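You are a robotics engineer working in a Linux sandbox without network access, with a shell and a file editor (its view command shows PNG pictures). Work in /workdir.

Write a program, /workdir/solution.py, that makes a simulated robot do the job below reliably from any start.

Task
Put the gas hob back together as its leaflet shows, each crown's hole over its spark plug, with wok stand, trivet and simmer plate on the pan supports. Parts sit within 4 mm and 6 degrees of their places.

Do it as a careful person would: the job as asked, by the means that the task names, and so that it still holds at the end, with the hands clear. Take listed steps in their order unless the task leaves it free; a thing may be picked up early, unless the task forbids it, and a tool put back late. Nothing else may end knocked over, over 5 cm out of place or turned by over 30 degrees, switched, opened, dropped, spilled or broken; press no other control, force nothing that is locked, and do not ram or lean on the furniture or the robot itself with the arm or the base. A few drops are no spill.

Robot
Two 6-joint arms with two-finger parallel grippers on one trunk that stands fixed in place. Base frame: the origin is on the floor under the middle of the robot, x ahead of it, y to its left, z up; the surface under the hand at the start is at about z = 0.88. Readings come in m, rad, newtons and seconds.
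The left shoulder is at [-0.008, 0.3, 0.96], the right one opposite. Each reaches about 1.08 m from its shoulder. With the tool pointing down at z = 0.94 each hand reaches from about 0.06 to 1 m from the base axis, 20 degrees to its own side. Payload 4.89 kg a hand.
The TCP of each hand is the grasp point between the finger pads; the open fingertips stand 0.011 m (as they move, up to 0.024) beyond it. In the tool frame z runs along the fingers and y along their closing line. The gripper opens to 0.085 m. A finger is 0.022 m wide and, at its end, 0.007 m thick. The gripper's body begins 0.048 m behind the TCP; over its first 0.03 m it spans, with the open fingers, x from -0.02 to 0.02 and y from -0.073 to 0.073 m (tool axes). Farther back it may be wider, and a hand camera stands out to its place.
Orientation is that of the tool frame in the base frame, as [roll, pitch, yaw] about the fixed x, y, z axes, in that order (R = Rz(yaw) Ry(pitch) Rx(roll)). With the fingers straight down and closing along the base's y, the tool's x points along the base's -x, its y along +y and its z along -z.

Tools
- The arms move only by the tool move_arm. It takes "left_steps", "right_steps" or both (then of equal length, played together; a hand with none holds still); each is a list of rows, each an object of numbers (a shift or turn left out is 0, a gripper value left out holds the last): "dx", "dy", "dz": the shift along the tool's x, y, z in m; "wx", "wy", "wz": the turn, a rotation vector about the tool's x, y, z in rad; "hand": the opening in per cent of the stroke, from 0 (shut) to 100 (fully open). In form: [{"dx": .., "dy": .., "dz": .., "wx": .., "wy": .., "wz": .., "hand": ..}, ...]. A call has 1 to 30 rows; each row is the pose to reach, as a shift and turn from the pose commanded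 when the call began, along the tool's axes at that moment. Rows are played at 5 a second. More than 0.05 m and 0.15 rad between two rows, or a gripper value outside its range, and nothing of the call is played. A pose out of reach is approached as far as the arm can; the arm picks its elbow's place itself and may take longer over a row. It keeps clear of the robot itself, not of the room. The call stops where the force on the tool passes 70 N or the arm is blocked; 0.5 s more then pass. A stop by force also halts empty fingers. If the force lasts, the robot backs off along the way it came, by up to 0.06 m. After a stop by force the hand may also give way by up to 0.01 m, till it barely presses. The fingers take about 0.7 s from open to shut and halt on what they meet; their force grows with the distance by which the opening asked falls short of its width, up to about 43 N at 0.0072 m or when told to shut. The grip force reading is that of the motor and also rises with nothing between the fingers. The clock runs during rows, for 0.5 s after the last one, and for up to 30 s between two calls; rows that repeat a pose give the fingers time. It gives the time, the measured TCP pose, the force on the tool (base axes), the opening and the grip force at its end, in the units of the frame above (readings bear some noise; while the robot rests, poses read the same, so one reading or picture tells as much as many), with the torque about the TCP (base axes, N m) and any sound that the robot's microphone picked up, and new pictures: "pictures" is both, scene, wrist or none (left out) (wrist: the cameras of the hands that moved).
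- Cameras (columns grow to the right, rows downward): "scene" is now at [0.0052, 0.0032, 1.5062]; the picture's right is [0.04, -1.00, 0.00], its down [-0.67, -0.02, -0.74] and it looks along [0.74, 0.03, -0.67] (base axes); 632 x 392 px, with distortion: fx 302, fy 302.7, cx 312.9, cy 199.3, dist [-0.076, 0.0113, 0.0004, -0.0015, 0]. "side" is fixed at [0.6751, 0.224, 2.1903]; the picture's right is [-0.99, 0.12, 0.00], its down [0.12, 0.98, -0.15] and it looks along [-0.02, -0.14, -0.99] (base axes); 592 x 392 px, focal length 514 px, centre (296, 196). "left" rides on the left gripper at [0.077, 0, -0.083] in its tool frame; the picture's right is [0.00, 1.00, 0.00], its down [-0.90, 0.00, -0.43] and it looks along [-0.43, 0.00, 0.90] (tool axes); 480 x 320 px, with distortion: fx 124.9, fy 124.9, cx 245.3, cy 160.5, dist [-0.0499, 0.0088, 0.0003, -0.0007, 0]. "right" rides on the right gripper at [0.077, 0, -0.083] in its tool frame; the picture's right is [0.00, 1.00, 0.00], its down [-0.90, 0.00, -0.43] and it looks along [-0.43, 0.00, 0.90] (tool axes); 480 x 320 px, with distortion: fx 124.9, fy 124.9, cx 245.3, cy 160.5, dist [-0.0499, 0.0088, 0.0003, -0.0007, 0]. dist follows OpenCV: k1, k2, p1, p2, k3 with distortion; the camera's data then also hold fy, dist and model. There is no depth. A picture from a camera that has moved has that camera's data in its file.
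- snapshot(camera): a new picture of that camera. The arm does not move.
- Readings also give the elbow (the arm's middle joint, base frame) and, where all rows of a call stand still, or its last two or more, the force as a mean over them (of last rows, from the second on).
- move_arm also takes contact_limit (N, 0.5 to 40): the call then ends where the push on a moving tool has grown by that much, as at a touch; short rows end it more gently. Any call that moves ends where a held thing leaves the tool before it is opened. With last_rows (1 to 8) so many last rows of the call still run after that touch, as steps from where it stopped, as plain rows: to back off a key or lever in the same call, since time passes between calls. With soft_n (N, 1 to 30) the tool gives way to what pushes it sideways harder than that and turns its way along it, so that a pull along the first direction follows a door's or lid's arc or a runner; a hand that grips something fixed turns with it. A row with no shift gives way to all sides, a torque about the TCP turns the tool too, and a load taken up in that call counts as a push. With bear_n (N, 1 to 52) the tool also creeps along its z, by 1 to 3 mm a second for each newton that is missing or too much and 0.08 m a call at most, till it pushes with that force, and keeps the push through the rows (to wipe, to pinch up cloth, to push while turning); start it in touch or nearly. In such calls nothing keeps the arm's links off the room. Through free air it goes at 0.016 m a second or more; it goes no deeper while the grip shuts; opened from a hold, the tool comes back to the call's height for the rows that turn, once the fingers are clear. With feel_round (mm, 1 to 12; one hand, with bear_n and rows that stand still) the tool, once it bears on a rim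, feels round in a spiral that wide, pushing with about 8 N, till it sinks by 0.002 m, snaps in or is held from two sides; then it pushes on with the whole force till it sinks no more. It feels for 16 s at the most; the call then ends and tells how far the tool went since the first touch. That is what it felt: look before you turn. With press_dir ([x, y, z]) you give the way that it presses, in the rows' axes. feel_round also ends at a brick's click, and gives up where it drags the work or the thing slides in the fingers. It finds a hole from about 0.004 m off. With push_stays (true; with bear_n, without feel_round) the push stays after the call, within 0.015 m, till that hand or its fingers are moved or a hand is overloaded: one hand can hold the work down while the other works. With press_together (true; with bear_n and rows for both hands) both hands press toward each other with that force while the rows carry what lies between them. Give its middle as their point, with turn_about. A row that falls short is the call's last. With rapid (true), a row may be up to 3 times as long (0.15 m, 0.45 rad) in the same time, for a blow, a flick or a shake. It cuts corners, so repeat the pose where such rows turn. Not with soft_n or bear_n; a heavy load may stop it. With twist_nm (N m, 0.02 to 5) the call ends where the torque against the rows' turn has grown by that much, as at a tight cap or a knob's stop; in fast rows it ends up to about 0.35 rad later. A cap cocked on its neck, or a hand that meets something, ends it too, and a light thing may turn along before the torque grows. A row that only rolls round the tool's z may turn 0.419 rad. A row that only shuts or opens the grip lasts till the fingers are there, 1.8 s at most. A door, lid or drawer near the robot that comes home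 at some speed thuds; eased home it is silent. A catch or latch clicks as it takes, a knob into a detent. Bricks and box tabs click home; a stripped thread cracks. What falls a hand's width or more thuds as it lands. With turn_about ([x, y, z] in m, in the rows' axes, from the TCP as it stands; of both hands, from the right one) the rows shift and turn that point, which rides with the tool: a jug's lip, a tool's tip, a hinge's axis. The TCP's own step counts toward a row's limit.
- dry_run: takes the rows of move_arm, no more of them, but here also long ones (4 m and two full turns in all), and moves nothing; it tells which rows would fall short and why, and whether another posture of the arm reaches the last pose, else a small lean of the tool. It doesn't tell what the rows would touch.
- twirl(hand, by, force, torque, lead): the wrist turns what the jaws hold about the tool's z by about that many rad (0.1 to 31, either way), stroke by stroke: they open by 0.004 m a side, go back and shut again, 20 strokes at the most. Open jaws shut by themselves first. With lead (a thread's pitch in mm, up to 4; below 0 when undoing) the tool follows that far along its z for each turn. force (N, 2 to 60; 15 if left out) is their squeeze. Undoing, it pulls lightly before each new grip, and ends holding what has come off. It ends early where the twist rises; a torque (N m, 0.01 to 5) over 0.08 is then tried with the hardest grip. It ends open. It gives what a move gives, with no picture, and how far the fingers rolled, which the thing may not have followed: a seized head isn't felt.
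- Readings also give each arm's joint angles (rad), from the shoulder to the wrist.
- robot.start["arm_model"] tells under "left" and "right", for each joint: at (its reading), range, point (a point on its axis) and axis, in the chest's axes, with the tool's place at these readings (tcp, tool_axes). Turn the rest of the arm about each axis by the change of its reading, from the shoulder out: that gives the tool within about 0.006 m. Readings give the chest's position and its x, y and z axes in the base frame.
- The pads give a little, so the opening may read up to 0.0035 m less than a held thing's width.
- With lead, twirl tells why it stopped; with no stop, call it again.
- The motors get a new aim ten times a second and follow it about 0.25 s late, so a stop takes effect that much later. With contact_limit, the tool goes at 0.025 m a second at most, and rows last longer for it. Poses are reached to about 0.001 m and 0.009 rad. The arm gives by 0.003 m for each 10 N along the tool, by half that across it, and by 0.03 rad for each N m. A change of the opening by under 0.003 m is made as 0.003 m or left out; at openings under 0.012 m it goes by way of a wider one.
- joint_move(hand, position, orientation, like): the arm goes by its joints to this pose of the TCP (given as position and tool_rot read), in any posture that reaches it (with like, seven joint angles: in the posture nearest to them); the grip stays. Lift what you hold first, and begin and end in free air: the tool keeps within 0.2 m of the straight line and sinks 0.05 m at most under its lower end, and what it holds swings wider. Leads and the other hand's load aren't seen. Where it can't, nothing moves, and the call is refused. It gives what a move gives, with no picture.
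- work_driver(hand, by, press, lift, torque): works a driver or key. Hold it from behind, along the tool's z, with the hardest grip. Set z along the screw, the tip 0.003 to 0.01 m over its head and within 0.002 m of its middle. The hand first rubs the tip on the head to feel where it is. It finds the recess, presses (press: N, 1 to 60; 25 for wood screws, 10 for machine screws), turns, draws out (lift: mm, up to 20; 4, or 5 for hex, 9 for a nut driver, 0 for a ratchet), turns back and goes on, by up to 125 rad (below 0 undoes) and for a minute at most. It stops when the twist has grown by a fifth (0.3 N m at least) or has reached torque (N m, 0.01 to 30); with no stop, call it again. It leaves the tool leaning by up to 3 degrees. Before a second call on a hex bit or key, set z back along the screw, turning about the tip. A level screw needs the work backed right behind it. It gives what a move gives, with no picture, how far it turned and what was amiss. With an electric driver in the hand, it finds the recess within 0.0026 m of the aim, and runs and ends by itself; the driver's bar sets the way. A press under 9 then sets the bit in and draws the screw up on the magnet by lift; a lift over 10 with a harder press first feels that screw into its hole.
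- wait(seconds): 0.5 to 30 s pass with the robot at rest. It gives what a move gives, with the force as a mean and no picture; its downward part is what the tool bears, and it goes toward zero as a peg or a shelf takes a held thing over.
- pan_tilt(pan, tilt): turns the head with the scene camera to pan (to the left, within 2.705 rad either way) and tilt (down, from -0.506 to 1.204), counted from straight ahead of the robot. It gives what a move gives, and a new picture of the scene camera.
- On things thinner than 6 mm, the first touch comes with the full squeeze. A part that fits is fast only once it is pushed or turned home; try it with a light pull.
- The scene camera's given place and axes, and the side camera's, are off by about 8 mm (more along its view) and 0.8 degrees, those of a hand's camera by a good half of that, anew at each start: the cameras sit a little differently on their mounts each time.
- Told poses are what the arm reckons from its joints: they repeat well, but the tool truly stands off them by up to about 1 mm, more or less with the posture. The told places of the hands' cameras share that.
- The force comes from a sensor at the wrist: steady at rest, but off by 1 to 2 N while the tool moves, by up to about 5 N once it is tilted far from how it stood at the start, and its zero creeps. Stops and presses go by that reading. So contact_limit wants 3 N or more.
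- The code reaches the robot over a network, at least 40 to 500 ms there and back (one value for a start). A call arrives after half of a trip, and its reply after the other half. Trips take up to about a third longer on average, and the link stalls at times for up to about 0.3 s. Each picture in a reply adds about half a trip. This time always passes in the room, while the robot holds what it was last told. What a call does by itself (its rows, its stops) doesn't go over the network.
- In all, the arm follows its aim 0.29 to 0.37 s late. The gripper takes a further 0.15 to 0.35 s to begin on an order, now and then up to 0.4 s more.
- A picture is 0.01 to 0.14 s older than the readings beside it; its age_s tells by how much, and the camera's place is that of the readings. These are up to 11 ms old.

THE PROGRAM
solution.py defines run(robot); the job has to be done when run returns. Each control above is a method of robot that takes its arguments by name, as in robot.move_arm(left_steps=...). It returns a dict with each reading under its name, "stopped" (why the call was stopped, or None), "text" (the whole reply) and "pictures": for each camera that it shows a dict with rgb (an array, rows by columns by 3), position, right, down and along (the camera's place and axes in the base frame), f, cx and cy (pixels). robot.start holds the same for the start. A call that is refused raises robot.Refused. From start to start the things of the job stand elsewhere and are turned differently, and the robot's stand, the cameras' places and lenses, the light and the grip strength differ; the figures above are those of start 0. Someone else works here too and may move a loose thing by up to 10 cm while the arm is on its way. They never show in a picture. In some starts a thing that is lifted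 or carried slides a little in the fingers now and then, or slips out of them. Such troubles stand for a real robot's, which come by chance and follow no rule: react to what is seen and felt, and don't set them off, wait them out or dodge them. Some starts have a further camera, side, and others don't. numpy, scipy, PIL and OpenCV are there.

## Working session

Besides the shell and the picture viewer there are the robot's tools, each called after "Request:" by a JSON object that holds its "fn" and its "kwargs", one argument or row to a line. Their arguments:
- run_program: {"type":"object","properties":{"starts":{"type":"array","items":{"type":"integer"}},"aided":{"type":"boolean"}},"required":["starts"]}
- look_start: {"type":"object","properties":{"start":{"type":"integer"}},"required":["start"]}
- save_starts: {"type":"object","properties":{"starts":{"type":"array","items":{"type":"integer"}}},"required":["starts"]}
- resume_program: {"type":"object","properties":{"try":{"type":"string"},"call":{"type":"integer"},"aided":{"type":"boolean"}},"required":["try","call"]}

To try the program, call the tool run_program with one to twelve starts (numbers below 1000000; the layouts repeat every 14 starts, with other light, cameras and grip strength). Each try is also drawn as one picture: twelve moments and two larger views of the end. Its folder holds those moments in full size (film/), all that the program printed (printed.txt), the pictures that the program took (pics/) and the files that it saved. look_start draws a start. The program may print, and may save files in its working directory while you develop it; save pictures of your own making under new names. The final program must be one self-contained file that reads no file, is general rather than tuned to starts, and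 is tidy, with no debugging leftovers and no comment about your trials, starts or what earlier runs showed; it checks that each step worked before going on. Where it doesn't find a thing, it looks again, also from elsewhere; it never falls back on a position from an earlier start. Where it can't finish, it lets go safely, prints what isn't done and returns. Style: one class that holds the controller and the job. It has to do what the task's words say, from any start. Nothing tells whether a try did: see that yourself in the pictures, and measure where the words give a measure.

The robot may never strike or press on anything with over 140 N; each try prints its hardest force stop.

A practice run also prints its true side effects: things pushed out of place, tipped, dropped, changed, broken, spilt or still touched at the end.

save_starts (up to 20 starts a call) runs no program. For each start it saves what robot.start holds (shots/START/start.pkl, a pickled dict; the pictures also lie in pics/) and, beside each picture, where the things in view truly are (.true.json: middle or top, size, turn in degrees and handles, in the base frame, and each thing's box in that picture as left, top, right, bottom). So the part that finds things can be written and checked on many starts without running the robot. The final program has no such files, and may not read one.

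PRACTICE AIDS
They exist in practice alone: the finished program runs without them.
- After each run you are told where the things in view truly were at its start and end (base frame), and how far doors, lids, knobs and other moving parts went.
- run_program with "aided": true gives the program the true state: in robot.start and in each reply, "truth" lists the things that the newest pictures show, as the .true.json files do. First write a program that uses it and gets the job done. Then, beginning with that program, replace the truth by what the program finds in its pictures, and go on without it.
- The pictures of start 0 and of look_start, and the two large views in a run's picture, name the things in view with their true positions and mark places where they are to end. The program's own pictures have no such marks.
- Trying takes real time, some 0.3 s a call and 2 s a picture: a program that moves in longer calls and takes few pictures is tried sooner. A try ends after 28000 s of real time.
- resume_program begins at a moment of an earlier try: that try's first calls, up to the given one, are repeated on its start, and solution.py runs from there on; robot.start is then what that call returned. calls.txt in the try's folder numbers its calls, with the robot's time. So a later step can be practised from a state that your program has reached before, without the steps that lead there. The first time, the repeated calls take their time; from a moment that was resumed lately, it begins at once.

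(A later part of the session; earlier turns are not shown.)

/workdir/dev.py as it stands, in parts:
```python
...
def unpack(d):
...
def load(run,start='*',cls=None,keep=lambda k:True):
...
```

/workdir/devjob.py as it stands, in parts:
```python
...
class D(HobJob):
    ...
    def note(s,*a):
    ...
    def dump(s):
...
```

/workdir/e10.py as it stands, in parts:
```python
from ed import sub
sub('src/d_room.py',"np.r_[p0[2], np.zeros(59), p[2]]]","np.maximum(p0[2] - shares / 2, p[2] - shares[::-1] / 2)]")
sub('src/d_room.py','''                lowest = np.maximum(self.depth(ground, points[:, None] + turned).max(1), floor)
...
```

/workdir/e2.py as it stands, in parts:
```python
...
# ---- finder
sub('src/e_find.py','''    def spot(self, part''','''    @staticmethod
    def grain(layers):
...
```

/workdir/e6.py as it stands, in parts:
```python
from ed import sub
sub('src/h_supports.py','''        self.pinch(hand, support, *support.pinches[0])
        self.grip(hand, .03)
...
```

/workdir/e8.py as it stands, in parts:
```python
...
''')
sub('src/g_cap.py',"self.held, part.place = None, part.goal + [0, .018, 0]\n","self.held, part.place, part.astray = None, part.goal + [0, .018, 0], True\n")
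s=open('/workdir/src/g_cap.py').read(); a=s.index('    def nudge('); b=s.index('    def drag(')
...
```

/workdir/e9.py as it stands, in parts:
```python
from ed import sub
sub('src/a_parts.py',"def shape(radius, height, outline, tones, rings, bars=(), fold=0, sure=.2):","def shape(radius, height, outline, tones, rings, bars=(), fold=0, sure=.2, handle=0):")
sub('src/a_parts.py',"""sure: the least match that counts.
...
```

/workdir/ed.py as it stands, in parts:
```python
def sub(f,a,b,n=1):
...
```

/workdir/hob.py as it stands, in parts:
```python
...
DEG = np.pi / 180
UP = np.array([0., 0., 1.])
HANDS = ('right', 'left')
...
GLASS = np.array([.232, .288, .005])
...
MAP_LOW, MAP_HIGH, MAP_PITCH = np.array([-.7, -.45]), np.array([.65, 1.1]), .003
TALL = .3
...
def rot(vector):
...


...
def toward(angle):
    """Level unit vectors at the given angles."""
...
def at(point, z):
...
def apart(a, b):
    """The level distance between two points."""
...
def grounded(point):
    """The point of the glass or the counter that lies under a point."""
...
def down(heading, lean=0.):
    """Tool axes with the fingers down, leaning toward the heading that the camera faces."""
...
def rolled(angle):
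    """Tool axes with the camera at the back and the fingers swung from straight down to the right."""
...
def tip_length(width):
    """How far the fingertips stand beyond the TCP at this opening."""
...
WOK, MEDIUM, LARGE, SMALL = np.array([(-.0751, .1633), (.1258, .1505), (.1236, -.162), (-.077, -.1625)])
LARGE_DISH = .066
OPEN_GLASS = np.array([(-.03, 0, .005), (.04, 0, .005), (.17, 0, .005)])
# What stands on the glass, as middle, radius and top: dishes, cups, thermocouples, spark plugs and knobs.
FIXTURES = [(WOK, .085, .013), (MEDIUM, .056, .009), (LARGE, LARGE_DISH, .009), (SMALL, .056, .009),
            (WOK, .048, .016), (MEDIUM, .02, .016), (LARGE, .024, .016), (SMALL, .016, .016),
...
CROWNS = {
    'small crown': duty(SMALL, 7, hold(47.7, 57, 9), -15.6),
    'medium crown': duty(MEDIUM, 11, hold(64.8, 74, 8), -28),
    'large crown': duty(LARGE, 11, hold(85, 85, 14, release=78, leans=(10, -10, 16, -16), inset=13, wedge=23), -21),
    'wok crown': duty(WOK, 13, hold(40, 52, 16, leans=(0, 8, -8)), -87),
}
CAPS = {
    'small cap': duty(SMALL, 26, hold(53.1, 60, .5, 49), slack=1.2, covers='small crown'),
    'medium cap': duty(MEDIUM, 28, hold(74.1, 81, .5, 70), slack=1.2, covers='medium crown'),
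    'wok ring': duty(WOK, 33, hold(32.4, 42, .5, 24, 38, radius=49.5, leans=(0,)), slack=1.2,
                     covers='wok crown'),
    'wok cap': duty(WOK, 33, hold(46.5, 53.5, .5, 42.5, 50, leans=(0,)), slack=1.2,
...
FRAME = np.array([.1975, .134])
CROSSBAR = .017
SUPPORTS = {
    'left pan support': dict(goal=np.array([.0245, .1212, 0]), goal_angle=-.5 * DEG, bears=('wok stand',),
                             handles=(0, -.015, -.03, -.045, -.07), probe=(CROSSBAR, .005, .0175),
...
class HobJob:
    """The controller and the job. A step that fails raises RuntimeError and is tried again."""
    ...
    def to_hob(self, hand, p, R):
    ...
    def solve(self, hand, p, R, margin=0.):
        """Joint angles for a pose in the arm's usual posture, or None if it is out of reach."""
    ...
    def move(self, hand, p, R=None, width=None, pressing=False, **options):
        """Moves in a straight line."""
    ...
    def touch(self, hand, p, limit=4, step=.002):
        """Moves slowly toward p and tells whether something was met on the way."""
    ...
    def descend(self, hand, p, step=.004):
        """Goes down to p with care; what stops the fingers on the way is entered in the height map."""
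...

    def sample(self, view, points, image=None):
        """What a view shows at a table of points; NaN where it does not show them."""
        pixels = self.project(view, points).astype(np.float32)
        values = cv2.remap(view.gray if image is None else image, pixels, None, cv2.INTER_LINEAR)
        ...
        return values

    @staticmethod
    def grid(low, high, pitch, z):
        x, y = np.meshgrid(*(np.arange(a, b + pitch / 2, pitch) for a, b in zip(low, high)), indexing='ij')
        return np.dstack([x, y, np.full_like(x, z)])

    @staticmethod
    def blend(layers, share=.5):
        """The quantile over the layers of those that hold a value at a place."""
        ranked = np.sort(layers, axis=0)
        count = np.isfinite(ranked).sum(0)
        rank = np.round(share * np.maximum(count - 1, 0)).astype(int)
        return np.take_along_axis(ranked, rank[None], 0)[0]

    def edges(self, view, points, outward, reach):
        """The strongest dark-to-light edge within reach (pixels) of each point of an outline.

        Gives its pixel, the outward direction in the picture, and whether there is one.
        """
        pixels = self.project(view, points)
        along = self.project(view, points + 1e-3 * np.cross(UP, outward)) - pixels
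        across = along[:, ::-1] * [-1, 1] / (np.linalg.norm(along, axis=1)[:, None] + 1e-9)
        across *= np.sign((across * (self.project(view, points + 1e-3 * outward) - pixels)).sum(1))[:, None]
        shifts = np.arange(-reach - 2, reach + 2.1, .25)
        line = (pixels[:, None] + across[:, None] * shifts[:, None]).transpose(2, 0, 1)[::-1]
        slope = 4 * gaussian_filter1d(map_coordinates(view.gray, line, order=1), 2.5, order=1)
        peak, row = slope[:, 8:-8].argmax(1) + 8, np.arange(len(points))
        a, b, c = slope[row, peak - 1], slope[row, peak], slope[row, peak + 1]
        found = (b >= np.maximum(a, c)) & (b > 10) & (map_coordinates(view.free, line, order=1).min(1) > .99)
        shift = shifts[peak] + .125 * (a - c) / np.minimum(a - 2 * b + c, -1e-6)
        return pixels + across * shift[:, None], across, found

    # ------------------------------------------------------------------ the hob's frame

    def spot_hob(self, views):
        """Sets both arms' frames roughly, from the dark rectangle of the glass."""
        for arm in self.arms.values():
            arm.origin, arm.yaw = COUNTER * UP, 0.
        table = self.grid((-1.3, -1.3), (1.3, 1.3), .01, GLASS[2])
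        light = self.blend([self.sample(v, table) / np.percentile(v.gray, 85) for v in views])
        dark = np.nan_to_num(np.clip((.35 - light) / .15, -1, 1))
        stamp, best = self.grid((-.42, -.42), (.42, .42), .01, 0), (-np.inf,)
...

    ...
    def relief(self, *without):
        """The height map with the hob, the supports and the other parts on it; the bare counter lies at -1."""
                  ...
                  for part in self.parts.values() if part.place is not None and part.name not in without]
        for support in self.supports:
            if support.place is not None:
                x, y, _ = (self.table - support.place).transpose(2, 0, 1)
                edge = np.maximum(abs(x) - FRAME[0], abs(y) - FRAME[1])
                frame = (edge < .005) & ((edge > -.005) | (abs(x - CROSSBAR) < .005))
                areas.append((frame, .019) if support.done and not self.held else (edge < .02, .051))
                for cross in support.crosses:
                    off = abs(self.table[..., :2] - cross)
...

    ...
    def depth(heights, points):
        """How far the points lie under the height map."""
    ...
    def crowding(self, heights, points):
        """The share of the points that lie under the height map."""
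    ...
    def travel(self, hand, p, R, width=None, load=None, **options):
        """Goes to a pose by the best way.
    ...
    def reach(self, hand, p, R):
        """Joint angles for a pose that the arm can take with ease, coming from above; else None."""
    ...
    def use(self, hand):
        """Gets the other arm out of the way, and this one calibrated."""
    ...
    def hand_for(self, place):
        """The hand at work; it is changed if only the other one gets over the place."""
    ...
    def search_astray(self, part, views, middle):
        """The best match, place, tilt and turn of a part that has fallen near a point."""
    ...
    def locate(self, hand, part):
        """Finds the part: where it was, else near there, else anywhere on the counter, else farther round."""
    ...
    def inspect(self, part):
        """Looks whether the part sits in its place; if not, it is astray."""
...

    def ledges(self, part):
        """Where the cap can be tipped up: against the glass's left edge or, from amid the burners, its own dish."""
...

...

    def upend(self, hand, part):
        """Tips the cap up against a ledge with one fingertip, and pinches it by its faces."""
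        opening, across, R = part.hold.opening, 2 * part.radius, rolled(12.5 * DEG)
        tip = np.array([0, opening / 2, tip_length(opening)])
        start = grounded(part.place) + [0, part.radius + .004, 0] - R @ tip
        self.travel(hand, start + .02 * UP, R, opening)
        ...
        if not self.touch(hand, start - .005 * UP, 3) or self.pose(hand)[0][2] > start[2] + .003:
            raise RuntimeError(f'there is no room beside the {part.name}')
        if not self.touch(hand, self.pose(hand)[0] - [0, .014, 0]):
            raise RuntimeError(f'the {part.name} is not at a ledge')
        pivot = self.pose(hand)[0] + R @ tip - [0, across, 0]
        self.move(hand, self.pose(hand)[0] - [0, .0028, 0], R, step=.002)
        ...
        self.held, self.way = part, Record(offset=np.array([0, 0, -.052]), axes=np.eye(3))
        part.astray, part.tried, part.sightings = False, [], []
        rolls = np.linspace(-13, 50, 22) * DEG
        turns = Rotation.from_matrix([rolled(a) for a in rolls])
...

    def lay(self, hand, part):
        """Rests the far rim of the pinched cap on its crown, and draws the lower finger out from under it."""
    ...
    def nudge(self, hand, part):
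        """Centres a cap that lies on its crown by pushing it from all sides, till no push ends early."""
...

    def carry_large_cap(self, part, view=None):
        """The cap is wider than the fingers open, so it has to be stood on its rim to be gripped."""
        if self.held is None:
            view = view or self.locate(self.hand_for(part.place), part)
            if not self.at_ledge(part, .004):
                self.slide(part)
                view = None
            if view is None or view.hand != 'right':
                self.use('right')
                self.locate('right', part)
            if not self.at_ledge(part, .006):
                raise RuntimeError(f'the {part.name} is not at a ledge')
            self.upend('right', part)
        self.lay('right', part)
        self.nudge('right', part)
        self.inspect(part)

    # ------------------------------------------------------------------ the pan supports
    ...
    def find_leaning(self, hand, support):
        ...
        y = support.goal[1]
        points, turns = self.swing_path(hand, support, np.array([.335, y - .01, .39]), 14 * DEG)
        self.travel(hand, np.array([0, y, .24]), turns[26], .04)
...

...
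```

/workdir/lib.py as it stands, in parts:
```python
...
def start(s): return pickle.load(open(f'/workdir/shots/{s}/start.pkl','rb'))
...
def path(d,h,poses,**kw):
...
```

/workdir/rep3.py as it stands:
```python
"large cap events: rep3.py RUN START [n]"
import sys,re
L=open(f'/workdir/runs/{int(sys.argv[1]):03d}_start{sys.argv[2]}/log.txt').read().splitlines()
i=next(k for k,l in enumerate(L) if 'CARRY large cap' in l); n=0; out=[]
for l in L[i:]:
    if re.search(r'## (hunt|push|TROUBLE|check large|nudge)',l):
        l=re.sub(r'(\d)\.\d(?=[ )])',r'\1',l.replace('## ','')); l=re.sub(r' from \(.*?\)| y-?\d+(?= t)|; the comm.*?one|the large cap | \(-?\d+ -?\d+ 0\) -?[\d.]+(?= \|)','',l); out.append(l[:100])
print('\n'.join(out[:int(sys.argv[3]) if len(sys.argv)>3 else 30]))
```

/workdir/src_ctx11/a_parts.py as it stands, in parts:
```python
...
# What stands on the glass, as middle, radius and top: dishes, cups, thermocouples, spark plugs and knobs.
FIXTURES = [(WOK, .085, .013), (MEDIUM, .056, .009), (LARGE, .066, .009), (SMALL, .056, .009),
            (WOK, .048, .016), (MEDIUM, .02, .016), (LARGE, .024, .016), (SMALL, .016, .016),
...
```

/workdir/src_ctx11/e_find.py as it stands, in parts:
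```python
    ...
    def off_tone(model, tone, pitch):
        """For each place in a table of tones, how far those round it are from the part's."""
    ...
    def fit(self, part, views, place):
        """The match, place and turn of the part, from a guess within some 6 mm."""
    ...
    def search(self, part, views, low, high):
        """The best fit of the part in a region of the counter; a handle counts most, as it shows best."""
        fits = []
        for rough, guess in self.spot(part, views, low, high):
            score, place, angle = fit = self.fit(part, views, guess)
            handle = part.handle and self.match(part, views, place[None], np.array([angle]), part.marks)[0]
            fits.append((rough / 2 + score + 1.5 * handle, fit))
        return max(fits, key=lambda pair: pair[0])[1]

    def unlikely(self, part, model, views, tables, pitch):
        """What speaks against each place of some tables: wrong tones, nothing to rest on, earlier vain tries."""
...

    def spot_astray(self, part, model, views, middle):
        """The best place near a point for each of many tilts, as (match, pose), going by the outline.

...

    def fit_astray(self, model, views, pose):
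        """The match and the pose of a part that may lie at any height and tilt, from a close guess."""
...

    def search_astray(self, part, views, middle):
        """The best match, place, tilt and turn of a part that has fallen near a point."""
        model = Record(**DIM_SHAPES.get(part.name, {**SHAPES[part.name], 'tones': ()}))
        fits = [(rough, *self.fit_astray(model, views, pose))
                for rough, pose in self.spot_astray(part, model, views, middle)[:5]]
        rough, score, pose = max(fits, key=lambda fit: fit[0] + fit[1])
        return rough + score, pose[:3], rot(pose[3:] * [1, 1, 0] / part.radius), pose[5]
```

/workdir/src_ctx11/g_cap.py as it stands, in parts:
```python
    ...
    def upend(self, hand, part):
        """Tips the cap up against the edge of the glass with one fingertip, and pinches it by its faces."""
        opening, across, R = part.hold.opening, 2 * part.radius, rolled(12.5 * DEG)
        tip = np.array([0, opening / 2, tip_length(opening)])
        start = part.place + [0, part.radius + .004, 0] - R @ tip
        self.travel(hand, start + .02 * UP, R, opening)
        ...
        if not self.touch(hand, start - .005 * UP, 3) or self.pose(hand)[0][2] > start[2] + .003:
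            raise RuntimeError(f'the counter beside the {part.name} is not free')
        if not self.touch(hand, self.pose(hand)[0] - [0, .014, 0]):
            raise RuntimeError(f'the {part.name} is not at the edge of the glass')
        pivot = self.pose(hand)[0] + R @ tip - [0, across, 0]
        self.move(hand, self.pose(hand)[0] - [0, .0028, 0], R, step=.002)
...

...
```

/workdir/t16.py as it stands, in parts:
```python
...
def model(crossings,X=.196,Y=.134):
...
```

```bash
cd /workdir && for s in 203 204 205 206 207; do echo == $s; python rep3.py 53 $s 60 | grep -v "^[0-9]* hunt 0.[23]" | head -15; done; grep -n -B2 "passed\|70 N\|force" runs/053_start205/log.txt | cut -c1-170 | head -5
```

```text
== 203
579 push left 1.38 0.05 (58 411 22) (-50 338 0) | (7 377 2) t0
634 TROUBLE TEST drop | (-48 294 49) t92
649 hunt 0.73 (-44 269 10) (-13 -1 0) 0.00 | (-44 271 12) t169
649 push right 74.22 0.03 (13 237 30) (-170 338 0) | (-44 271 12) t169
679 hunt 1.03 (-167 337 -1) (0 -1 0) 0.00 | (-167 338 2) t180
717 TROUBLE is not in the fingers | (-167 339 2) t180
734 hunt 1.03 (-168 338 -1) (1 0 0) 0.00 | (-167 339 2) t180
768 TROUBLE is not in the fingers | (-168 339 2) t180
785 hunt 1.04 (-168 339 -1) (0 0 0) 0.00 | (-168 339 2) t180
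819 TROUBLE is not in the fingers | (-163 345 2) t180
836 hunt 1.12 (-163 345 -2) (0 0 0) 0.00 | (-163 345 2) t180
840 push right 0.13 0.05 (-163 406 22) (-163 338 0) | (-163 345 2) t180
921 nudge 0.79 | (122 -163 32) t180
931 nudge 0.42 | (122 -163 32) t180
940 nudge 0.42 | (122 -162 32) t180
== 204
536 push right 0.75 0.05 (7 437 22) (7 338 0) | (7 377 2) t0
582 TROUBLE TEST drop | (43 210 40) t41
595 hunt 0.40 (61 220 10) (-4 -3 0) 0.00 | (62 221 10) t2
630 hunt 0.16 (147 290 69) (23 -1 0) 0.00 | (62 221 10) t2
651 hunt 0.45 (-74 163 48) (2 -1 0) 0.00 | (62 221 10) t2
651 push right 97.84 0.05 (-113 116 27) (70 338 0) | (62 221 10) t2
665 TROUBLE something is in the way of the fingers | (62 221 10) t2
744 hunt 0.51 (61 220 10) (-5 -5 0) 0.00 | (62 221 10) t2
744 push right 11.46 0.03 (57 153 30) (70 338 0) | (62 221 10) t2
758 TROUBLE something is in the way of the fingers | (62 221 10) t2
808 hunt 0.45 (-68 190 46) (-14 8 0) 0.00 | (62 221 10) t2
808 push right 74.91 0.05 (-80 250 51) (-59 146 46) | (62 221 10) t2
893 hunt 0.43 (62 220 9) (-2 -0 0) 0.00 | (62 221 10) t2
893 TROUBLE is not at a ledge | (62 221 10) t2
980 push right 87.24 0.05 (-20 115 51) (-79 203 41) | (62 221 10) t2
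== 205
512 push right 0.76 0.05 (7 438 22) (7 338 0) | (7 377 2) t0
569 TROUBLE TEST drop | (71 18 35) t33
585 hunt 0.58 (70 10 6) (0 0 0) 0.00 | (71 11 8) t0
585 push right 3.04 0.05 (28 55 27) (123 -45 5) | (71 11 8) t0
605 hunt 0.56 (123 -45 7) (-1 0 0) 0.00 | (124 -45 8) t0
632 TROUBLE the right arm fell short | (125 -94 59) t89
648 hunt 0.48 (129 -31 6) (0 -0 0) 0.00 | (131 -31 8) t0
648 push right 1.81 0.05 (154 25 27) (123 -45 5) | (131 -31 8) t0
672 hunt 0.52 (124 -45 6) (-0 -0 0) 0.00 | (125 -45 8) t0
701 TROUBLE the right arm fell short | (126 -95 59) t90
717 hunt 0.43 (143 -39 7) (-0 0 0) 0.00 | (144 -38 8) t0
717 push right 3.59 0.05 (202 -19 27) (123 -45 5) | (144 -38 8) t0
794 hunt 0.53 (120 -160 10) (-14 -16 0) 0.00 | (125 -43 8) t0
794 TROUBLE is not at a ledge | (125 -43 8) t0
859 hunt 0.42 (195 -239 4) (2 -6 0) 0.00 | (125 -43 8) t0
== 206
655 push left 2.81 0.05 (26 435 22) (-5 338 0) | (7 377 2) t0
724 TROUBLE TEST drop | (110 -63 46) t52
741 hunt 0.65 (107 -49 6) (0 0 0) 0.00 | (108 -49 8) t0
741 push right 24.17 0.05 (165 -70 27) (-30 0 5) | (108 -49 8) t0
768 hunt 0.76 (-30 -0 6) (-0 -1 0) 0.00 | (-28 0 8) t0
768 TROUBLE is not at a ledge | (-28 0 8) t0
784 hunt 0.71 (-30 -0 6) (-0 -1 0) 0.00 | (-28 0 8) t0
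784 push right 4.71 0.05 (-89 17 27) (123 -45 5) | (-28 0 8) t0
810 hunt 0.66 (122 -44 6) (-1 -0 0) 0.00 | (123 -45 8) t0
836 TROUBLE the right arm fell short | (124 -96 59) t91
852 hunt 0.56 (72 -80 10) (-2 -1 0) 0.00 | (74 -80 11) t177
852 push right 5.23 0.03 (17 -117 30) (123 -45 5) | (74 -80 11) t177
944 TROUBLE is not at a ledge | (123 -44 8) t180
997 hunt 0.42 (191 -239 18) (16 3 0) 0.00 | (123 -44 8) t180
997 TROUBLE no arm can get at | (123 -44 8) t180
== 207
648 push left 1.38 0.05 (58 412 22) (-50 338 0) | (7 377 2) t0
715 TROUBLE TEST drop | (106 -99 53) t58
732 hunt 0.58 (120 -73 9) (-2 -0 0) 0.00 | (120 -73 11) t3
732 push right 35.83 0.03 (180 -102 30) (-30 0 5) | (120 -73 11) t3
742 TROUBLE something is in the way of the fingers | (120 -73 11) t3
756 hunt 0.52 (120 -73 9) (-4 -0 0) 0.00 | (120 -73 11) t3
756 push right 47.16 0.03 (180 -102 30) (-30 0 5) | (120 -73 11) t3
766 TROUBLE something is in the way of the fingers | (120 -73 11) t3
846 TROUBLE no arm can get at | (120 -73 11) t3
855 hunt 0.45 (183 -234 36) (22 -0 0) 0.00 | (120 -73 11) t3
855 TROUBLE no arm can get at | (120 -73 11) t3
909 hunt 0.53 (120 -73 9) (-3 0 0) 0.00 | (120 -73 11) t3
909 push right 49.41 0.03 (169 -118 30) (40 0 5) | (120 -73 11) t3
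920 TROUBLE something is in the way of the fingers | (119 -71 11) t3
993 TROUBLE no arm can get at | (119 -70 10) t3
441-1082 ## push right 58.29 0.03 (262.0 44.9 30.1) (40.0 0.0 5.0) | (124.3 -32.4 8.0) y-52 t0
442-1091 r rescue/slide/travel (257.2 46.5 82.3) dz0.9 w24.4 F(-23 7 2) (124.3 -32.4 8.0) y-52 t0 
443:1092 r rescue/slide/travel (259.7 42.8 65.8) dz15.7 w24.4 F(-3 -3 0) (124.3 -32.4 8.0) y-52 t0 stopped in row 2 (right hand): the force on the tool passed its limit a
444:1092 ## TROUBLE stopped in row 2 (right hand): the force on the tool passed its limit at 105 N (the readings are from after the stop); the commanded pose is now the m
```

```bash
cd /workdir && python rep2.py 53 205 606 634 all | cut -c1-140 | tail -9; python rep2.py 53 204 745 759 all | cut -c1-140 | tail -5; cat t79.py | head -40; ls -la runs/053_start200/*.pkl
```

```text
614 r rescue/upend/touch (123.4 -0.6 32.7) dz6.3 w28.3 F(-1 -1 2) (124.3 -45.2 8.0) y-96 t0 TOUCH
616 r rescue/upend/touch (123.3 -8.7 32.6) dz-0.1 w28.8 F(-1 1 1) (123.5 -47.3 8.0) y-97 t0 TOUCH
617 r rescue/upend (123.2 -9.2 32.6) dz0.0 w29.5 F(-0 7 2) (123.5 -47.3 8.0) y-97 t0 
620 r rescue/upend (123.4 -9.8 42.5) dz-0.1 w29.5 F(-1 7 1) (124.3 -48.0 13.0) y-97 t6 
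624 r rescue/upend (123.0 -62.2 107.9) dz3.5 w29.5 F(-0 3 8) (124.3 -67.8 49.0) y-102 t56 
628 r rescue/upend (122.1 -143.2 113.3) dz4.0 w29.3 F(-0 -6 10) (123.5 -105.3 58.0) y120 t101 
629 r rescue/upend/slip_off (123.3 -141.6 113.6) dz-1.7 w28.8 F(-0 -5 7) (124.3 -104.6 59.0) y124 t100 
632 r rescue/upend (124.4 -118.7 124.7) dz22.4 w31.6 F(-4 -1 54) (125.7 -94.7 59.0) y184 t89  SHORT
632 TROUBLE the right arm fell short | (125.7 -94.7 59.0) y184 t89
754 r rescue/slide/travel (57.9 153.5 83.6) dz0.5 w24.8 F(0 0 1) (62.5 221.0 10.0) y-91 t2 
756 r rescue/slide/travel (57.5 154.3 49.9) dz-0.2 w24.8 F(1 -0 1) (62.5 221.0 10.0) y-91 t2 
757 r descend/<genexpr>/touch (57.5 153.3 33.2) dz3.1 w24.8 F(-0 -0 2) (62.5 221.0 10.0) y-91 t2 TOUCH
758 r descend/<genexpr>/touch (57.5 153.3 33.2) dz3.1 w24.8 F(0 -0 2) (62.5 221.0 10.0) y-91 t2 TOUCH
758 TROUBLE something is in the way of the fingers | (62.5 221.0 10.0) y-91 t2
from dev import *
import lib,sys,time,warnings; warnings.simplefilter('ignore')
from multiprocessing import Pool
cv2.setNumThreads(1)
H=pickle.load(open('/workdir/hunts_acc.pkl','rb')); S=lib.start(0)
def one(i):
    h=H[i]; J=hob.HobJob(Record(start=S,Refused=KeyError)); J.arms=h['arms']; V=[unpack(v) for v in h['views']]; P=J.parts[h['name']]
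    for k,(p,d) in h['state'].items(): J.parts[k].place,J.parts[k].done=p,d
    J.heights=h['heights']
    for x,d in zip(J.supports,h['sup']): x.done=d; x.place=x.goal if d or P.name in ACCESSORIES else None
    c,y=truthH(J,h['truth'],V[0].hand)
    if 'simmer' in P.name: c=c-.0125*toward(y-134*DEG)
    sc,pl,tilt,an=J.search_astray(P,V,h['middle']); mid=pl+tilt@UP*P.height/2
    pts=pl+P.pairs[:,P.marks].reshape(-1,3)@(tilt@spin(an)).T
    m=J.contrast(V,pts[None],P.signs[P.marks],'dim')[0]
    tone=np.nanmedian([J.sample(v,(pl+(J.grid((-.035,-.035),(.035,.035),.005,.011))@tilt.T),v.tone) for v in V])
    return f"{i} {h['id']} {P.name} {'in ' if abs(c-h['middle'])[:2].max()<.068 else 'OUT'} s{sc:.2f} m{m:.2f} tone{tone:.2f} e{apart(mid,c)*1e3:.0f} dz{(mid-c)[2]*1e3:.0f} da{wrap(an-(y-134*DEG*('simmer' in P.name)),2*np.pi/P.fold)/DEG:.0f} t{h['truth']['tilt']} {(c*1e3).round().astype(int)}"
if __name__=='__main__':
    with Pool(2) as p: print('\n'.join(p.map(one,[i for i,h in enumerate(H) if any(a in h['name'] for a in sys.argv[1:])],1)))
-rw-r--r-- 1 agent agent 128763743 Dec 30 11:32 runs/053_start200/data.pkl
-rw-r--r-- 1 agent agent     19075 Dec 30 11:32 runs/053_start200/hunts.pkl
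```

```bash
cd /workdir && cat dev.py | head -40; cat t78.py | head -20; ls runs/04[2-9]_start*/hunts.pkl runs/05*_start*/hunts.pkl | wc -l
```

```text
import sys; sys.path.insert(0,'/workdir')
import pickle, numpy as np, copy, hob, glob, cv2
from hob import *
from lib import save
import os
for _f in "abc":
    if os.getcwd()=="/workdir" and os.path.exists(f"v/{_f}.png"): os.remove(f"v/{_f}.png")
np.set_printoptions(precision=4,suppress=True,linewidth=170)
def pack(v):
    d=dict(vars(v)); d['rgb']=v.rgb.astype(np.uint8); d['free']=v.free>0; d.pop('gray'); d.pop('tone',0); d.pop('dim',0); return d
def unpack(d):
    v=Record(**d); v.rgb=v.rgb.astype(np.float32); v.gray=v.rgb.mean(2); v.free=v.free.astype(np.float32); v.dim=np.sqrt(cv2.GaussianBlur(v.gray,(0,0),.6)/255); v.tone=(v.rgb/(.9*np.percentile(v.rgb,90,axis=(0,1)))).min(2).astype(np.float32); return v
def load(run,start='*',cls=None,keep=lambda k:True):
    import lib
    f=glob.glob(f'/workdir/runs/{run:03d}_start{start}')[0]; D=pickle.load(open(f+'/data.pkl','rb')); J=(cls or hob.HobJob)(Record(start=lib.start(0),Refused=KeyError)); J.arms=D['arms']; [vars(a).setdefault('beyond',[]) for a in J.arms.values()]; J.start=int(f.split('start')[-1])
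    J.V={k:unpack(v) for k,v in D['views'].items() if keep(k)}; D['views']=None; J.D=D; return J
def truthH(J,t,hand='right'):
    return J.to_hob(hand,np.array(t['centre'],float),np.eye(3))[0],np.radians(t.get('yaw',0))-J.arms[hand].yaw
TN={'wok ring':'wok burner ring','wok cap':'wok centre cap','trivet':'brass trivet','left support':'left pan support','right support':'right pan support'}
def tn(n): return TN.get(n) or (n.replace(' ',' burner ') if 'crown' in n or n.endswith('cap') else n)
from t77 import *
def one(a):
    J,V,T=job(*a); P=J.parts['simmer plate']
    if P.name not in T: return a,[]
    for n in list(SHAPES)[:10]:
        if n in T: J.parts[n].place=T[n][0]
    out=[]
    for rough,place in J.spot(P,V,(-.45,.3),(.28,.8)):
        s,p,an=J.fit(P,V,place); m=J.match(P,V,p[None],np.array([an]),P.marks)[0]
        out.append(f'e{apart(p,T[P.name][0])*1e3:.0f} r{rough:.2f} s{s:.2f} m{m:.2f}')
    return a,out
if __name__=='__main__':
    A=[(f'sv/{k}.pkl',b) for k,b in (('49_147',0),('49_147',1),('46_134',1),('46_136',1),('48_147',1),('49_180',0),('49_160',0),('49_165',1.5))]
    with Pool(2) as p:
        for a,o in p.map(one,A): print(a,' | '.join(o))
58
```

```bash
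cd /workdir && cat > t84.py <<'E'
"collect cap hunts with truth -> hc/*.pkl"
from dev import *
os.makedirs('hc',exist_ok=True); n=0
for f in sorted(glob.glob('runs/04[2-9]_start*/hunts.pkl')+glob.glob('runs/05*_start*/hunts.pkl')):
    d=os.path.dirname(f); H=[h for h in pickle.load(open(f,'rb')) if ('cap' in h['name'] or 'ring' in h['name']) and h['truth']]
    if not H or not os.path.exists(d+'/data.pkl'): continue
    try: D=pickle.load(open(d+'/data.pkl','rb'))
    except Exception: continue
    J=Record(arms=D['arms']); seen={}
    for k,h in enumerate(H):
        if not all(x in D['views'] for x in h['keys']): continue
        V=[D['views'][x] for x in h['keys']]; c=HobJob.to_hob(J,V[0]['hand'],np.array(h['truth']['centre'],float),np.eye(3))[0]
        inside=abs(c-h['middle'])[:2].max()<.066; key=(h['name'],tuple((c*100).round()),inside)
        if seen.get(key,0)>=(2 if inside else 3) or inside and c[1]>.35 and seen.get(key,0): continue
        seen[key]=seen.get(key,0)+1
        pickle.dump(dict(h,views=V,arms=D['arms'],heights=D['heights'],c=c,inside=inside),open(f"hc/{d[5:8]}_{d.split('start')[-1]}_{k}.pkl",'wb')); n+=1
print(n)
E
python t84.py; du -sh hc
cat > t85.py <<'E'
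"cap hunts offline: t85.py [glob]"
from dev import *
import lib,sys,time,warnings; warnings.simplefilter('ignore')
from multiprocessing import Pool
cv2.setNumThreads(1); S=lib.start(0)
def setup(f):
    h=pickle.load(open(f,'rb')); J=hob.HobJob(Record(start=S,Refused=KeyError)); J.arms=h['arms']; V=[unpack(v) for v in h['views']]; P=J.parts[h['name']]
    for k,(p,d) in h['state'].items(): J.parts[k].place,J.parts[k].done=p,d
    J.heights=h['heights']; return h,J,V,P
def one(f):
    h,J,V,P=setup(f); t=time.time(); sc,pl,tilt,an=J.search_astray(P,V,h['middle']); e=pl+tilt@UP*P.height/2-h['c']
    return f[3:-4],P.name,h['inside'],sc,np.linalg.norm(e[:2])*1e3,e[2]*1e3,(h['c']*1e3).round().astype(int),h['truth']['tilt'],(pl*1e3).round().astype(int),time.time()-t
def report(R):
    for name in sorted({r[1] for r in R}):
        ok=[r[3] for r in R if r[1]==name and r[4]<6]; bad=[r[3] for r in R if r[1]==name and r[4]>=6 and not(r[4]<25 and not r[2])]
        print(name,'right',len(ok),np.sort(ok)[:8].round(2),'| wrong',len(bad),np.sort(bad)[::-1][:10].round(2))
    for r in R:
        if r[2] and (r[4]>4 or abs(r[5])>4): print('  ',*r[:2],f's{r[3]:.2f} e{r[4]:.0f} dz{r[5]:.0f}',*r[6:9])
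    print('time',np.mean([r[-1] for r in R]))
if __name__=='__main__':
    with Pool(2) as p: R=p.map(one,sorted(glob.glob('hc/'+(sys.argv[1] if len(sys.argv)>1 else '')+'*.pkl')),1)
    pickle.dump(R,open('t85.pkl','wb')); report(R)
E
timeout 560 python t85.py
```

```text
115
442M	hc
large cap right 36 [0.35 0.39 0.4  0.45 0.47 0.47 0.51 0.51] | wrong 35 [0.53 0.48 0.45 0.44 0.43 0.42 0.42 0.42 0.41 0.41]
medium cap right 9 [0.36 0.38 0.75 0.77 0.81 0.81 0.83 0.86] | wrong 0 []
small cap right 11 [0.4  0.46 0.47 0.5  0.55 0.59 0.73 0.78] | wrong 1 [0.22]
wok cap right 11 [0.41 0.43 0.44 0.52 0.53 0.74 0.78 0.78] | wrong 2 [0.37 0.35]
wok ring right 10 [0.44 0.46 0.49 0.57 0.68 0.89 0.89 0.99] | wrong 0 []
   042_57_5 large cap s0.48 e16 dz3 [ 126 -181   31] 3 [ 123 -166   32]
   053_201_29 large cap s0.44 e83 dz-4 [184 206  21] 164 [120 153  14]
   053_201_34 large cap s0.42 e88 dz5 [183 207  11] 177 [119 147  13]
   053_201_38 large cap s0.35 e4 dz5 [183 207  11] 177 [183 210  13]
   053_202_3 large cap s0.42 e136 dz4 [ 43 120  15] 177 [-81 173  17]
time 1.9281104253685992
```

```bash
cd /workdir && python - <<'E'
from ed import sub
s=open('src/e_find.py').read()
a=s.index('    def unlikely'); b=s.index('    def spot_astray')
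new='''    def rest_range(self, part, table):
        """Between which heights the middle of the part may come to rest over each place of a table."""
        heights = np.maximum(self.relief(part.name, part.after), 0)
        if not part.covers:
            return -1, self.depth(maximum_filter(heights, 2 * int(part.radius / MAP_PITCH)), table) + .003
        disc = part.radius * np.vstack([k * toward(np.arange(0, 2 * np.pi, .2 / k)) for k in (.3, .65, .93)])
        under = self.depth(heights, table[..., None, :] + disc)
        rest = np.min([(under - disc[:, :2] @ slope).max(-1) for slope in product(np.arange(-4, 5) * .1, repeat=2)], 0)
        return -maximum_filter(-rest, 3), maximum_filter(rest, 5)

    def unlikely(self, part, model, views, tables, pitch):
        """What speaks against each place of some tables: wrong tones, a wrong height, earlier vain tries."""
        layers = (self.blend([self.sample(v, table + model.outline[0] * UP, v.tone) for v in views], .3)
                  for table in tables)
        z, (low, high) = tables[..., 2], self.rest_range(part, tables[0] * [1, 1, 0])
        return (2.5 * np.array([self.off_tone(model, tone, pitch) for tone in layers])
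                + 20 * np.maximum(abs(z - np.clip(z, low, high)) - .005, 0)
                + .07 * sum(apart(tables, place) < .02 for place in part.sightings))

'''
open('src/e_find.py','w').write(s[:a]+new+s[b:])
E
python build.py; timeout 570 python t85.py
```

```text
large cap right 38 [0.35 0.38 0.39 0.39 0.4  0.45 0.47 0.47] | wrong 33 [0.48 0.47 0.43 0.42 0.41 0.41 0.4  0.39 0.39 0.37]
medium cap right 9 [0.36 0.38 0.75 0.77 0.81 0.81 0.83 0.86] | wrong 0 []
small cap right 11 [0.4  0.46 0.47 0.5  0.55 0.59 0.73 0.78] | wrong 1 [0.22]
wok cap right 11 [0.41 0.43 0.44 0.52 0.53 0.74 0.78 0.78] | wrong 2 [0.35 0.35]
wok ring right 10 [0.44 0.46 0.49 0.57 0.68 0.84 0.89 0.99] | wrong 0 []
   042_57_5 large cap s0.48 e16 dz3 [ 126 -181   31] 3 [ 123 -166   32]
   053_201_38 large cap s0.35 e4 dz5 [183 207  11] 177 [183 210  13]
   053_202_3 large cap s0.41 e114 dz24 [ 43 120  15] 177 [-59 170  37]
time 2.563097398177437
```

```bash
cd /workdir; python - <<'E'
import pickle
R=pickle.load(open('t85.pkl','rb'))
for r in sorted([r for r in R if r[1]=='large cap' and r[4]>=6],key=lambda r:-r[3])[:14]: print(r[0],r[2],round(r[3],2),r[8],r[6])
print([ (r[0],round(r[3],2),tuple(int(x) for x in r[6])) for r in R if r[1]=='large cap' and r[4]<6 and r[3]<.46])
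E
```

```text
042_57_5 True 0.48 [ 123 -166   32] [ 126 -181   31]
053_205_7 False 0.47 [ 118 -157   27] [125 -45   7]
053_200_6 False 0.43 [-88 185  48] [ 71 250   7]
053_205_8 False 0.42 [ 120 -156   27] [125 -45   7]
053_204_3 False 0.41 [-74 164  49] [ 62 220   9]
053_202_3 True 0.41 [-59 170  37] [ 43 120  15]
053_200_7 False 0.4 [-82 176  40] [ 71 250   7]
053_201_1 False 0.39 [-69 145  45] [184 206  21]
053_201_0 False 0.39 [-91 186  35] [184 206  21]
053_206_7 False 0.37 [ 175 -127   20] [122 -44   7]
053_201_36 False 0.37 [-48 168  42] [183 207  11]
053_201_2 False 0.36 [-186  240    5] [184 206  21]
053_206_8 False 0.34 [ 196 -107   10] [122 -44   7]
053_206_31 False 0.34 [ 195 -103   20] [120 -50   9]
[('050_182_0', np.float64(0.45), (126, -146, 31)), ('053_201_29', np.float64(0.38), (184, 206, 21)), ('053_201_34', np.float64(0.39), (183, 207, 11)), ('053_201_38', np.float64(0.35), (183, 207, 11)), ('053_202_8', np.float64(0.39), (43, 120, 15)), ('053_204_0', np.float64(0.4), (62, 220, 9))]
```

```bash
cd /workdir && cat > t86.py <<'E'
from t85 import *
def one(f):
    h,J,V,P=setup(f); sc,pl,tilt,an=J.search_astray(P,V,h['middle']); e=pl+tilt@UP*P.height/2-h['c']
    g=J.grid((-P.radius,)*2,(P.radius,)*2,.002,.005); ins=apart(g,0*UP)<P.radius-.005
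    L=np.array([J.sample(v,pl+g@tilt.T,v.dim) for v in V]); sl=np.hypot(*np.gradient(L,axis=(1,2)))
    a=J.blend(sl)[ins]
    return f[3:-4],P.name,np.linalg.norm(e[:2])<.006,sc,np.nanpercentile(a,90),np.nanmean(a),h['truth']['tilt']
if __name__=='__main__':
    F=[f for f in sorted(glob.glob('hc/*.pkl'))]
    with Pool(2) as p: R=p.map(one,F,1)
    for name in ('large cap','medium cap','small cap','wok cap'):
      for ok in (True,False):
        print(name,ok,' '.join(f'{r[3]:.2f}/{r[4]*1e3:.0f}{"u"*(r[6]>90)}' for r in sorted(R,key=lambda r:r[3]) if r[1]==name and r[2]==ok and .33<r[3]))
E
timeout 570 python t86.py
```

```text
large cap True 0.35/16u 0.38/15u 0.39/19u 0.39/22u 0.40/17 0.45/16 0.47/23u 0.47/29u 0.51/41 0.51/29 0.51/31 0.52/18u 0.52/24 0.52/39 0.52/17u 0.55/29 0.56/19 0.56/18 0.56/23u 0.58/21 0.58/16 0.59/12 0.59/18 0.65/13 0.66/27 0.68/47 0.68/39 0.69/42 0.73/15 0.73/21u 0.76/32 0.78/34 1.03/30u 1.03/23u 1.03/28 1.07/41 1.09/25 1.12/22u
large cap False 0.34/31u 0.34/43u 0.36/39u 0.37/110u 0.37/96u 0.39/132u 0.39/112u 0.40/145 0.41/125u 0.41/101 0.42/141 0.43/156 0.47/133 0.48/68
medium cap True 0.36/22 0.38/24 0.75/53 0.77/51 0.81/48 0.81/43 0.83/23 0.86/53 1.10/11
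medium cap False 
small cap True 0.40/43 0.46/90 0.47/57 0.50/35 0.55/28 0.59/47 0.73/19 0.78/37 0.86/102 1.07/19 1.13/17
small cap False 
wok cap True 0.41/76 0.43/67 0.44/55 0.52/66 0.53/49 0.74/40 0.78/67 0.78/101 0.81/101 1.02/98 1.09/87
wok cap False 0.35/34 0.35/90
```

```bash
cd /workdir && python - <<'E'
from ed import sub
sub('src/e_find.py','''    def search_astray(self, part, views, middle):''','''    def markings(self, cap, views, pose):
        """By how much more edges show on the top of a supposed cap than on a real one, which is plain."""
        square = self.grid((-cap.radius,) * 2, (cap.radius,) * 2, .002, cap.height)
        top = pose[:3] + square @ rot(pose[3:] * [1, 1, 0] / cap.radius).T
        slopes = self.blend([np.hypot(*np.gradient(self.sample(v, top, v.dim))) for v in views])
        return max(np.percentile(np.nan_to_num(slopes[apart(square, UP) < cap.radius - .009]), 90) - .05, 0)

    def search_astray(self, part, views, middle):''')
sub('src/e_find.py','''        fits = [(rough, *self.fit_astray(model, views, pose))
                for rough, pose in self.spot_astray(part, model, views, middle)[:5]]
        rough, score, pose = max(fits, key=lambda fit: fit[0] + fit[1])
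        return rough + score, pose[:3]''','''        fits = []
        for rough, guess in self.spot_astray(part, model, views, middle)[:5]:
            score, pose = self.fit_astray(model, views, guess)
            fits.append((rough + score - ('cap' in part.name and 2.5 * self.markings(part, views, pose)), pose))
        score, pose = max(fits, key=lambda fit: fit[0])
        return score, pose[:3]''')
E
python build.py; timeout 570 python t85.py
```

```text
large cap right 38 [0.35 0.38 0.39 0.39 0.4  0.45 0.47 0.47] | wrong 33 [0.48 0.36 0.34 0.34 0.33 0.31 0.31 0.31 0.3  0.3 ]
medium cap right 9 [0.36 0.38 0.75 0.77 0.81 0.81 0.83 0.86] | wrong 0 []
small cap right 11 [0.4  0.42 0.47 0.5  0.55 0.59 0.73 0.78] | wrong 1 [0.22]
wok cap right 11 [0.38 0.43 0.43 0.52 0.53 0.74 0.78 0.78] | wrong 2 [0.35 0.32]
wok ring right 10 [0.44 0.46 0.49 0.57 0.68 0.84 0.89 0.99] | wrong 0 []
   042_57_5 large cap s0.48 e16 dz3 [ 126 -181   31] 3 [ 123 -166   32]
   053_201_38 large cap s0.35 e4 dz5 [183 207  11] 177 [183 210  13]
   053_202_3 large cap s0.21 e114 dz28 [ 43 120  15] 177 [-63 160  41]
time 1.3979564086250638
```

```bash
cd /workdir && python - <<'E'
from ed import sub
s=open('src/g_cap.py').read()
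a=s.index('    def ledges'); b=s.index('    def upend')
new='''    @staticmethod
    def at_edge(part, slack):
        return not part.astray and abs(part.place[1] - GLASS[1] - part.radius - .001) < slack

    def pushes(self, part):
        """Ways to slide the cap in the V of half open fingers to the left edge of the glass, the best first.

        They end in the right arm's reach. A cap that has fallen on the hob may need narrower or higher fingers.
        """
        heights, disc = self.relief(part.name), part.radius * toward(np.linspace(0, 2 * np.pi, 60))
        ends = [np.array([x, GLASS[1] + part.radius + .001, 0]) for x in (part.place[0], *np.arange(-.17, .1, .015))]
        ends = [end for end in ends
                if self.solve('right', end + [.01, part.radius + .005, .02], rolled(12.5 * DEG), .15) is not None]
        fingers, pushes = [(.05, 0)], []
        if part.astray:
            fingers, disc = product((.05, .025), (0, .005, .009, .014)), disc + UP * max(part.place[2] + .001, .006)
        for (opening, floor), end in product(fingers, ends):
            heading = np.arctan2(*(end - part.place)[1::-1])
            u, cloud = toward(heading), self.cloud(opening, 100)
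            if floor > (part.place - part.radius * part.tilt @ u)[2] + .003:
                continue
            if floor > GLASS[2]:
                end = part.place + u * min(apart(end, part.place), .045)
            way = np.linspace(part.place - .008 * u, end, 12) * [1, 1, 0]
            back = np.sqrt(part.radius ** 2 - (opening / 2) ** 2) + .011
            tools = way - back * u + UP * (floor + .001 + tip_length(opening))
            cost = self.crowding(heights, way[:, None] + disc) + .02 * apart(end, part.place) + floor - .1 * opening
            cost += .01 * sum(np.allclose(tools[0], start, atol=.003) for start in part.tried)
            for hand, R in product(HANDS, (down(heading), down(heading + np.pi))):
                swept = tools[:, None] + cloud @ R.T
                extra = self.crowding(heights, swept) + self.crowding(heights, swept[0]) + .002 * (hand != self.hand)
                pushes.append(Record(cost=cost + extra, hand=hand, start=tools[0], stop=tools[-1], axes=R,
                                     opening=opening, end=end, back=-.004 * u))
        return sorted(pushes, key=lambda push: push.cost)

    def push_to_edge(self, part):
        """Makes the best push that an arm can reach. From the right of the left burners none gets through."""
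        pushes = (push for push in self.pushes(part)
                  if all(self.reach(push.hand, p, push.axes) is not None for p in (push.start, push.stop)))
        push = next(pushes, None)
        if push is None or part.place[1] < MEDIUM[1] - .06:
            raise RuntimeError(f'no arm can get the {part.name} to the edge of the glass')
        self.note('push', push.hand, push.cost * 1e3, push.opening, push.start * 1e3, push.end * 1e3)
        hand = push.hand
        self.use(hand)
        self.travel(hand, push.start + .02 * UP, push.axes, push.opening)
        part.tried.append(push.start)
        self.descend(hand, push.start)
        if self.touch(hand, push.stop, 6, .005) and apart(self.pose(hand)[0], push.stop) > .004:
            self.touch(hand, push.stop, 6, .005)
        part.place, part.sightings = push.end + at(self.pose(hand)[0] - push.stop, 0), []
        self.move(hand, self.pose(hand)[0] + push.back + .02 * UP)

'''
open('src/g_cap.py','w').write(s[:a]+new+s[b:])
sub('src/g_cap.py','"""Tips the cap up against a ledge with one fingertip, and pinches it by its faces."""','"""Tips the cap up against the edge of the glass with one fingertip, and pinches it by its faces."""')
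sub('src/g_cap.py',"start = grounded(part.place) + [0, part.radius + .004, 0] - R @ tip","start = part.place + [0, part.radius + .004, 0] - R @ tip")
sub('src/g_cap.py',"f'there is no room beside the {part.name}'","f'the counter beside the {part.name} is not free'")
sub('src/g_cap.py',"""            raise RuntimeError(f'the {part.name} is not at a ledge')
        pivot""","""            raise RuntimeError(f'the {part.name} is not at the edge of the glass')
        pivot""")
sub('src/g_cap.py',"\n        part.astray, part.tried, part.sightings = False, [], []","")
s=open('src/g_cap.py').read()
a=s.index('    def carry_large_cap')
s=s[:a]+'''    def carry_large_cap(self, part, view=None):
        """The cap is wider than the fingers open, so it has to be stood on its rim to be gripped."""
        if self.held is None:
            view = view or self.locate(self.hand_for(part.place), part)
            if not self.at_edge(part, .004) or not -.171 < part.place[0] < .1:
                self.push_to_edge(part)
                view = None
            if view is None or view.hand != 'right':
                self.use('right')
                self.locate('right', part)
            if not self.at_edge(part, .006):
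                raise RuntimeError(f'the {part.name} is not at the edge of the glass')
            self.upend('right', part)
        self.lay('right', part)
        self.nudge('right', part)
        self.inspect(part)
'''
open('src/g_cap.py','w').write(s)
sub('src/a_parts.py',"LARGE_DISH = .066\nOPEN_GLASS = np.array([(-.03, 0, .005), (.04, 0, .005), (.17, 0, .005)])\n","")
sub('src/a_parts.py',"(LARGE, LARGE_DISH, .009)","(LARGE, .066, .009)")
sub('src/d_room.py',"""        for support in self.supports:
            if support.place is not None:
                x, y, _""","""        for support in self.supports:
            if support.place is None:
                behind = self.table[..., 0] - GLASS[0]
                leaning = (behind > 0) & (abs(self.table[..., 1] - support.goal[1]) < FRAME[1] + .02)
                areas.append((leaning, np.minimum(behind[leaning] / np.tan(LEAN), TALL)))
            else:
                x, y, _""")
sub('src/a_parts.py',"CROSSBAR = .017\n","CROSSBAR = .017\nLEAN = 14 * DEG\n")
sub('src/h_supports.py',"np.array([.335, y - .01, .39]), 14 * DEG)","np.array([.335, y - .01, .39]), LEAN)")
E
python build.py; grep -n "arange(-.17, .1" hob.py
```

```text
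1336:        ends = [np.array([x, GLASS[1] + part.radius + .001, 0]) for x in (part.place[0], *np.arange(-.17, .1, .015))]
```

```bash
cd /workdir && python - <<'E'
from ed import sub
sub('src/g_cap.py','''    def pushes(self, part):''','''    def can_upend(self, part, place):
        return self.solve('right', place + [.01, part.radius + .005, .02], rolled(12.5 * DEG), .15) is not None

    def pushes(self, part):''')
sub('src/g_cap.py','''        ends = [end for end in ends
                if self.solve('right', end + [.01, part.radius + .005, .02], rolled(12.5 * DEG), .15) is not None]
        fingers, pushes = [(.05, 0)], []
''','''        ends, fingers, pushes = [end for end in ends if self.can_upend(part, end)], [(.05, 0)], []
''')
sub('src/g_cap.py',"if not self.at_edge(part, .004) or not -.171 < part.place[0] < .1:","if not (self.at_edge(part, .004) and self.can_upend(part, part.place)):")
E
python build.py; cat > t83.py <<'E'
from t13 import *
for n in (0,9):
    J=setup(n); J.hand='right'
    for k in {**CROWNS,**CAPS}: J.parts[k].place=J.parts[k].goal
    P=J.parts['large cap']
    for c,t in (((7,377,0),None),((10,300,5),(-3,0)),((71,251,5),(0,0)),((62,221,8),(-2,0)),((-44,269,10),(-11,0)),((22,245,7),(0,3)),((38,200,11),(0,3)),((40,160,12),(0,3)),((42,121,12),(0,3)),((183,207,8),(0,0))):
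        P.place=np.array(c)/1e3; P.astray=t is not None; P.tilt=rot(np.r_[t or (0,0),0]*DEG); t0=time.time()
        for push in J.pushes(P):
            if all(J.reach(push.hand,p,push.axes) is not None for p in (push.start,push.stop)): break
        print('  ',c,push.hand,f'{push.cost*1e3:.1f}',push.opening,(push.start*1e3-[0,0,1e3*tip_length(push.opening)]).round(),(push.end*1e3).round(),f'{time.time()-t0:.1f}s')
E
python t83.py; python t13.py 0 2 9 2>&1 | cut -c1-250
```

```text
   (7, 377, 0) right -4.2 0.05 [  7. 439.   1.] [  7. 338.   0.] 0.3s
   (10, 300, 5) right 0.8 0.05 [ 32. 242.   6.] [ -5. 338.   0.] 0.5s
   (71, 251, 5) right 9.1 0.025 [133. 227.   6.] [-155.  338.    0.] 0.4s
   (62, 221, 8) right 7.4 0.025 [ 62. 154.  10.] [ 62. 266.   8.] 0.4s
   (-44, 269, 10) right 91.4 0.025 [ 13. 233.   6.] [-155.  338.    0.] 0.5s
   (22, 245, 7) right 35.0 0.025 [ 31. 179.   6.] [ 10. 338.   0.] 0.4s
   (38, 200, 11) right 27.5 0.025 [ 30. 134.   6.] [ 55. 338.   0.] 0.5s
   (40, 160, 12) right 10.2 0.025 [40. 93.  6.] [ 40. 338.   0.] 0.5s
   (42, 121, 12) right 15.2 0.025 [42. 54.  6.] [ 42. 338.   0.] 0.4s
   (183, 207, 8) left 992.6 0.025 [246. 184.  10.] [141. 223.   8.] 0.8s
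   (7, 377, 0) right -4.2 0.05 [  7. 439.   1.] [  7. 338.   0.] 0.2s
   (10, 300, 5) right 0.8 0.05 [ 32. 242.   6.] [ -5. 338.   0.] 0.4s
   (71, 251, 5) right 4.3 0.025 [ 50. 188.   6.] [100. 338.   0.] 0.4s
   (62, 221, 8) right 4.9 0.05 [ 50. 160.  10.] [ 71. 265.   8.] 0.4s
   (-44, 269, 10) right 91.4 0.025 [ 13. 233.   6.] [-155.  338.    0.] 0.5s
   (22, 245, 7) right 35.0 0.025 [ 31. 179.   6.] [ 10. 338.   0.] 0.4s
   (38, 200, 11) right 27.5 0.025 [ 30. 134.   6.] [ 55. 338.   0.] 0.4s
   (40, 160, 12) right 10.2 0.025 [40. 93.  6.] [ 40. 338.   0.] 0.5s
   (42, 121, 12) right 15.2 0.025 [42. 54.  6.] [ 42. 338.   0.] 0.5s
   (183, 207, 8) right 45.5 0.025 [183. 140.  10.] [183. 252.   8.] 0.4s
0 22 wcr:l8/0.3 scr:r0/0.3 lcr:r10/0.5 mcr:l8/2.5->0.02,0.48 mcr:r0/0.5 mca:r0/0.0 wri:r0/0.0 wca:r0/0.0 sca:r8/0.2 ttr:r0/0.0 wst:r0/0.0 spl:r0/0.2
2 26 wcr:l0/0.0 scr:r8/0.5 mcr:l0/2.3->-0.17,0.48 mcr:r0/0.6 lcr:l10/2.6->-0.22,0.54 lcr:r10/0.8 wri:r0/0.0 wca:l0/0.3 mca:l22/0.7 sca:l15/2.4->-0.10,0.38 sca:r0/0.3 wst:r0/0.0 ttr:r0/0.0 spl:r0/0.2
9 15 wcr:r0/0.0 scr:r0/0.0 mcr:r0/0.2 lcr:r10/0.5 mca:r0/0.0 sca:r0/0.0 wri:r0/0.0 wca:r0/0.0 wst:r0/0.0 ttr:r0/0.0 spl:r0/0.2
```

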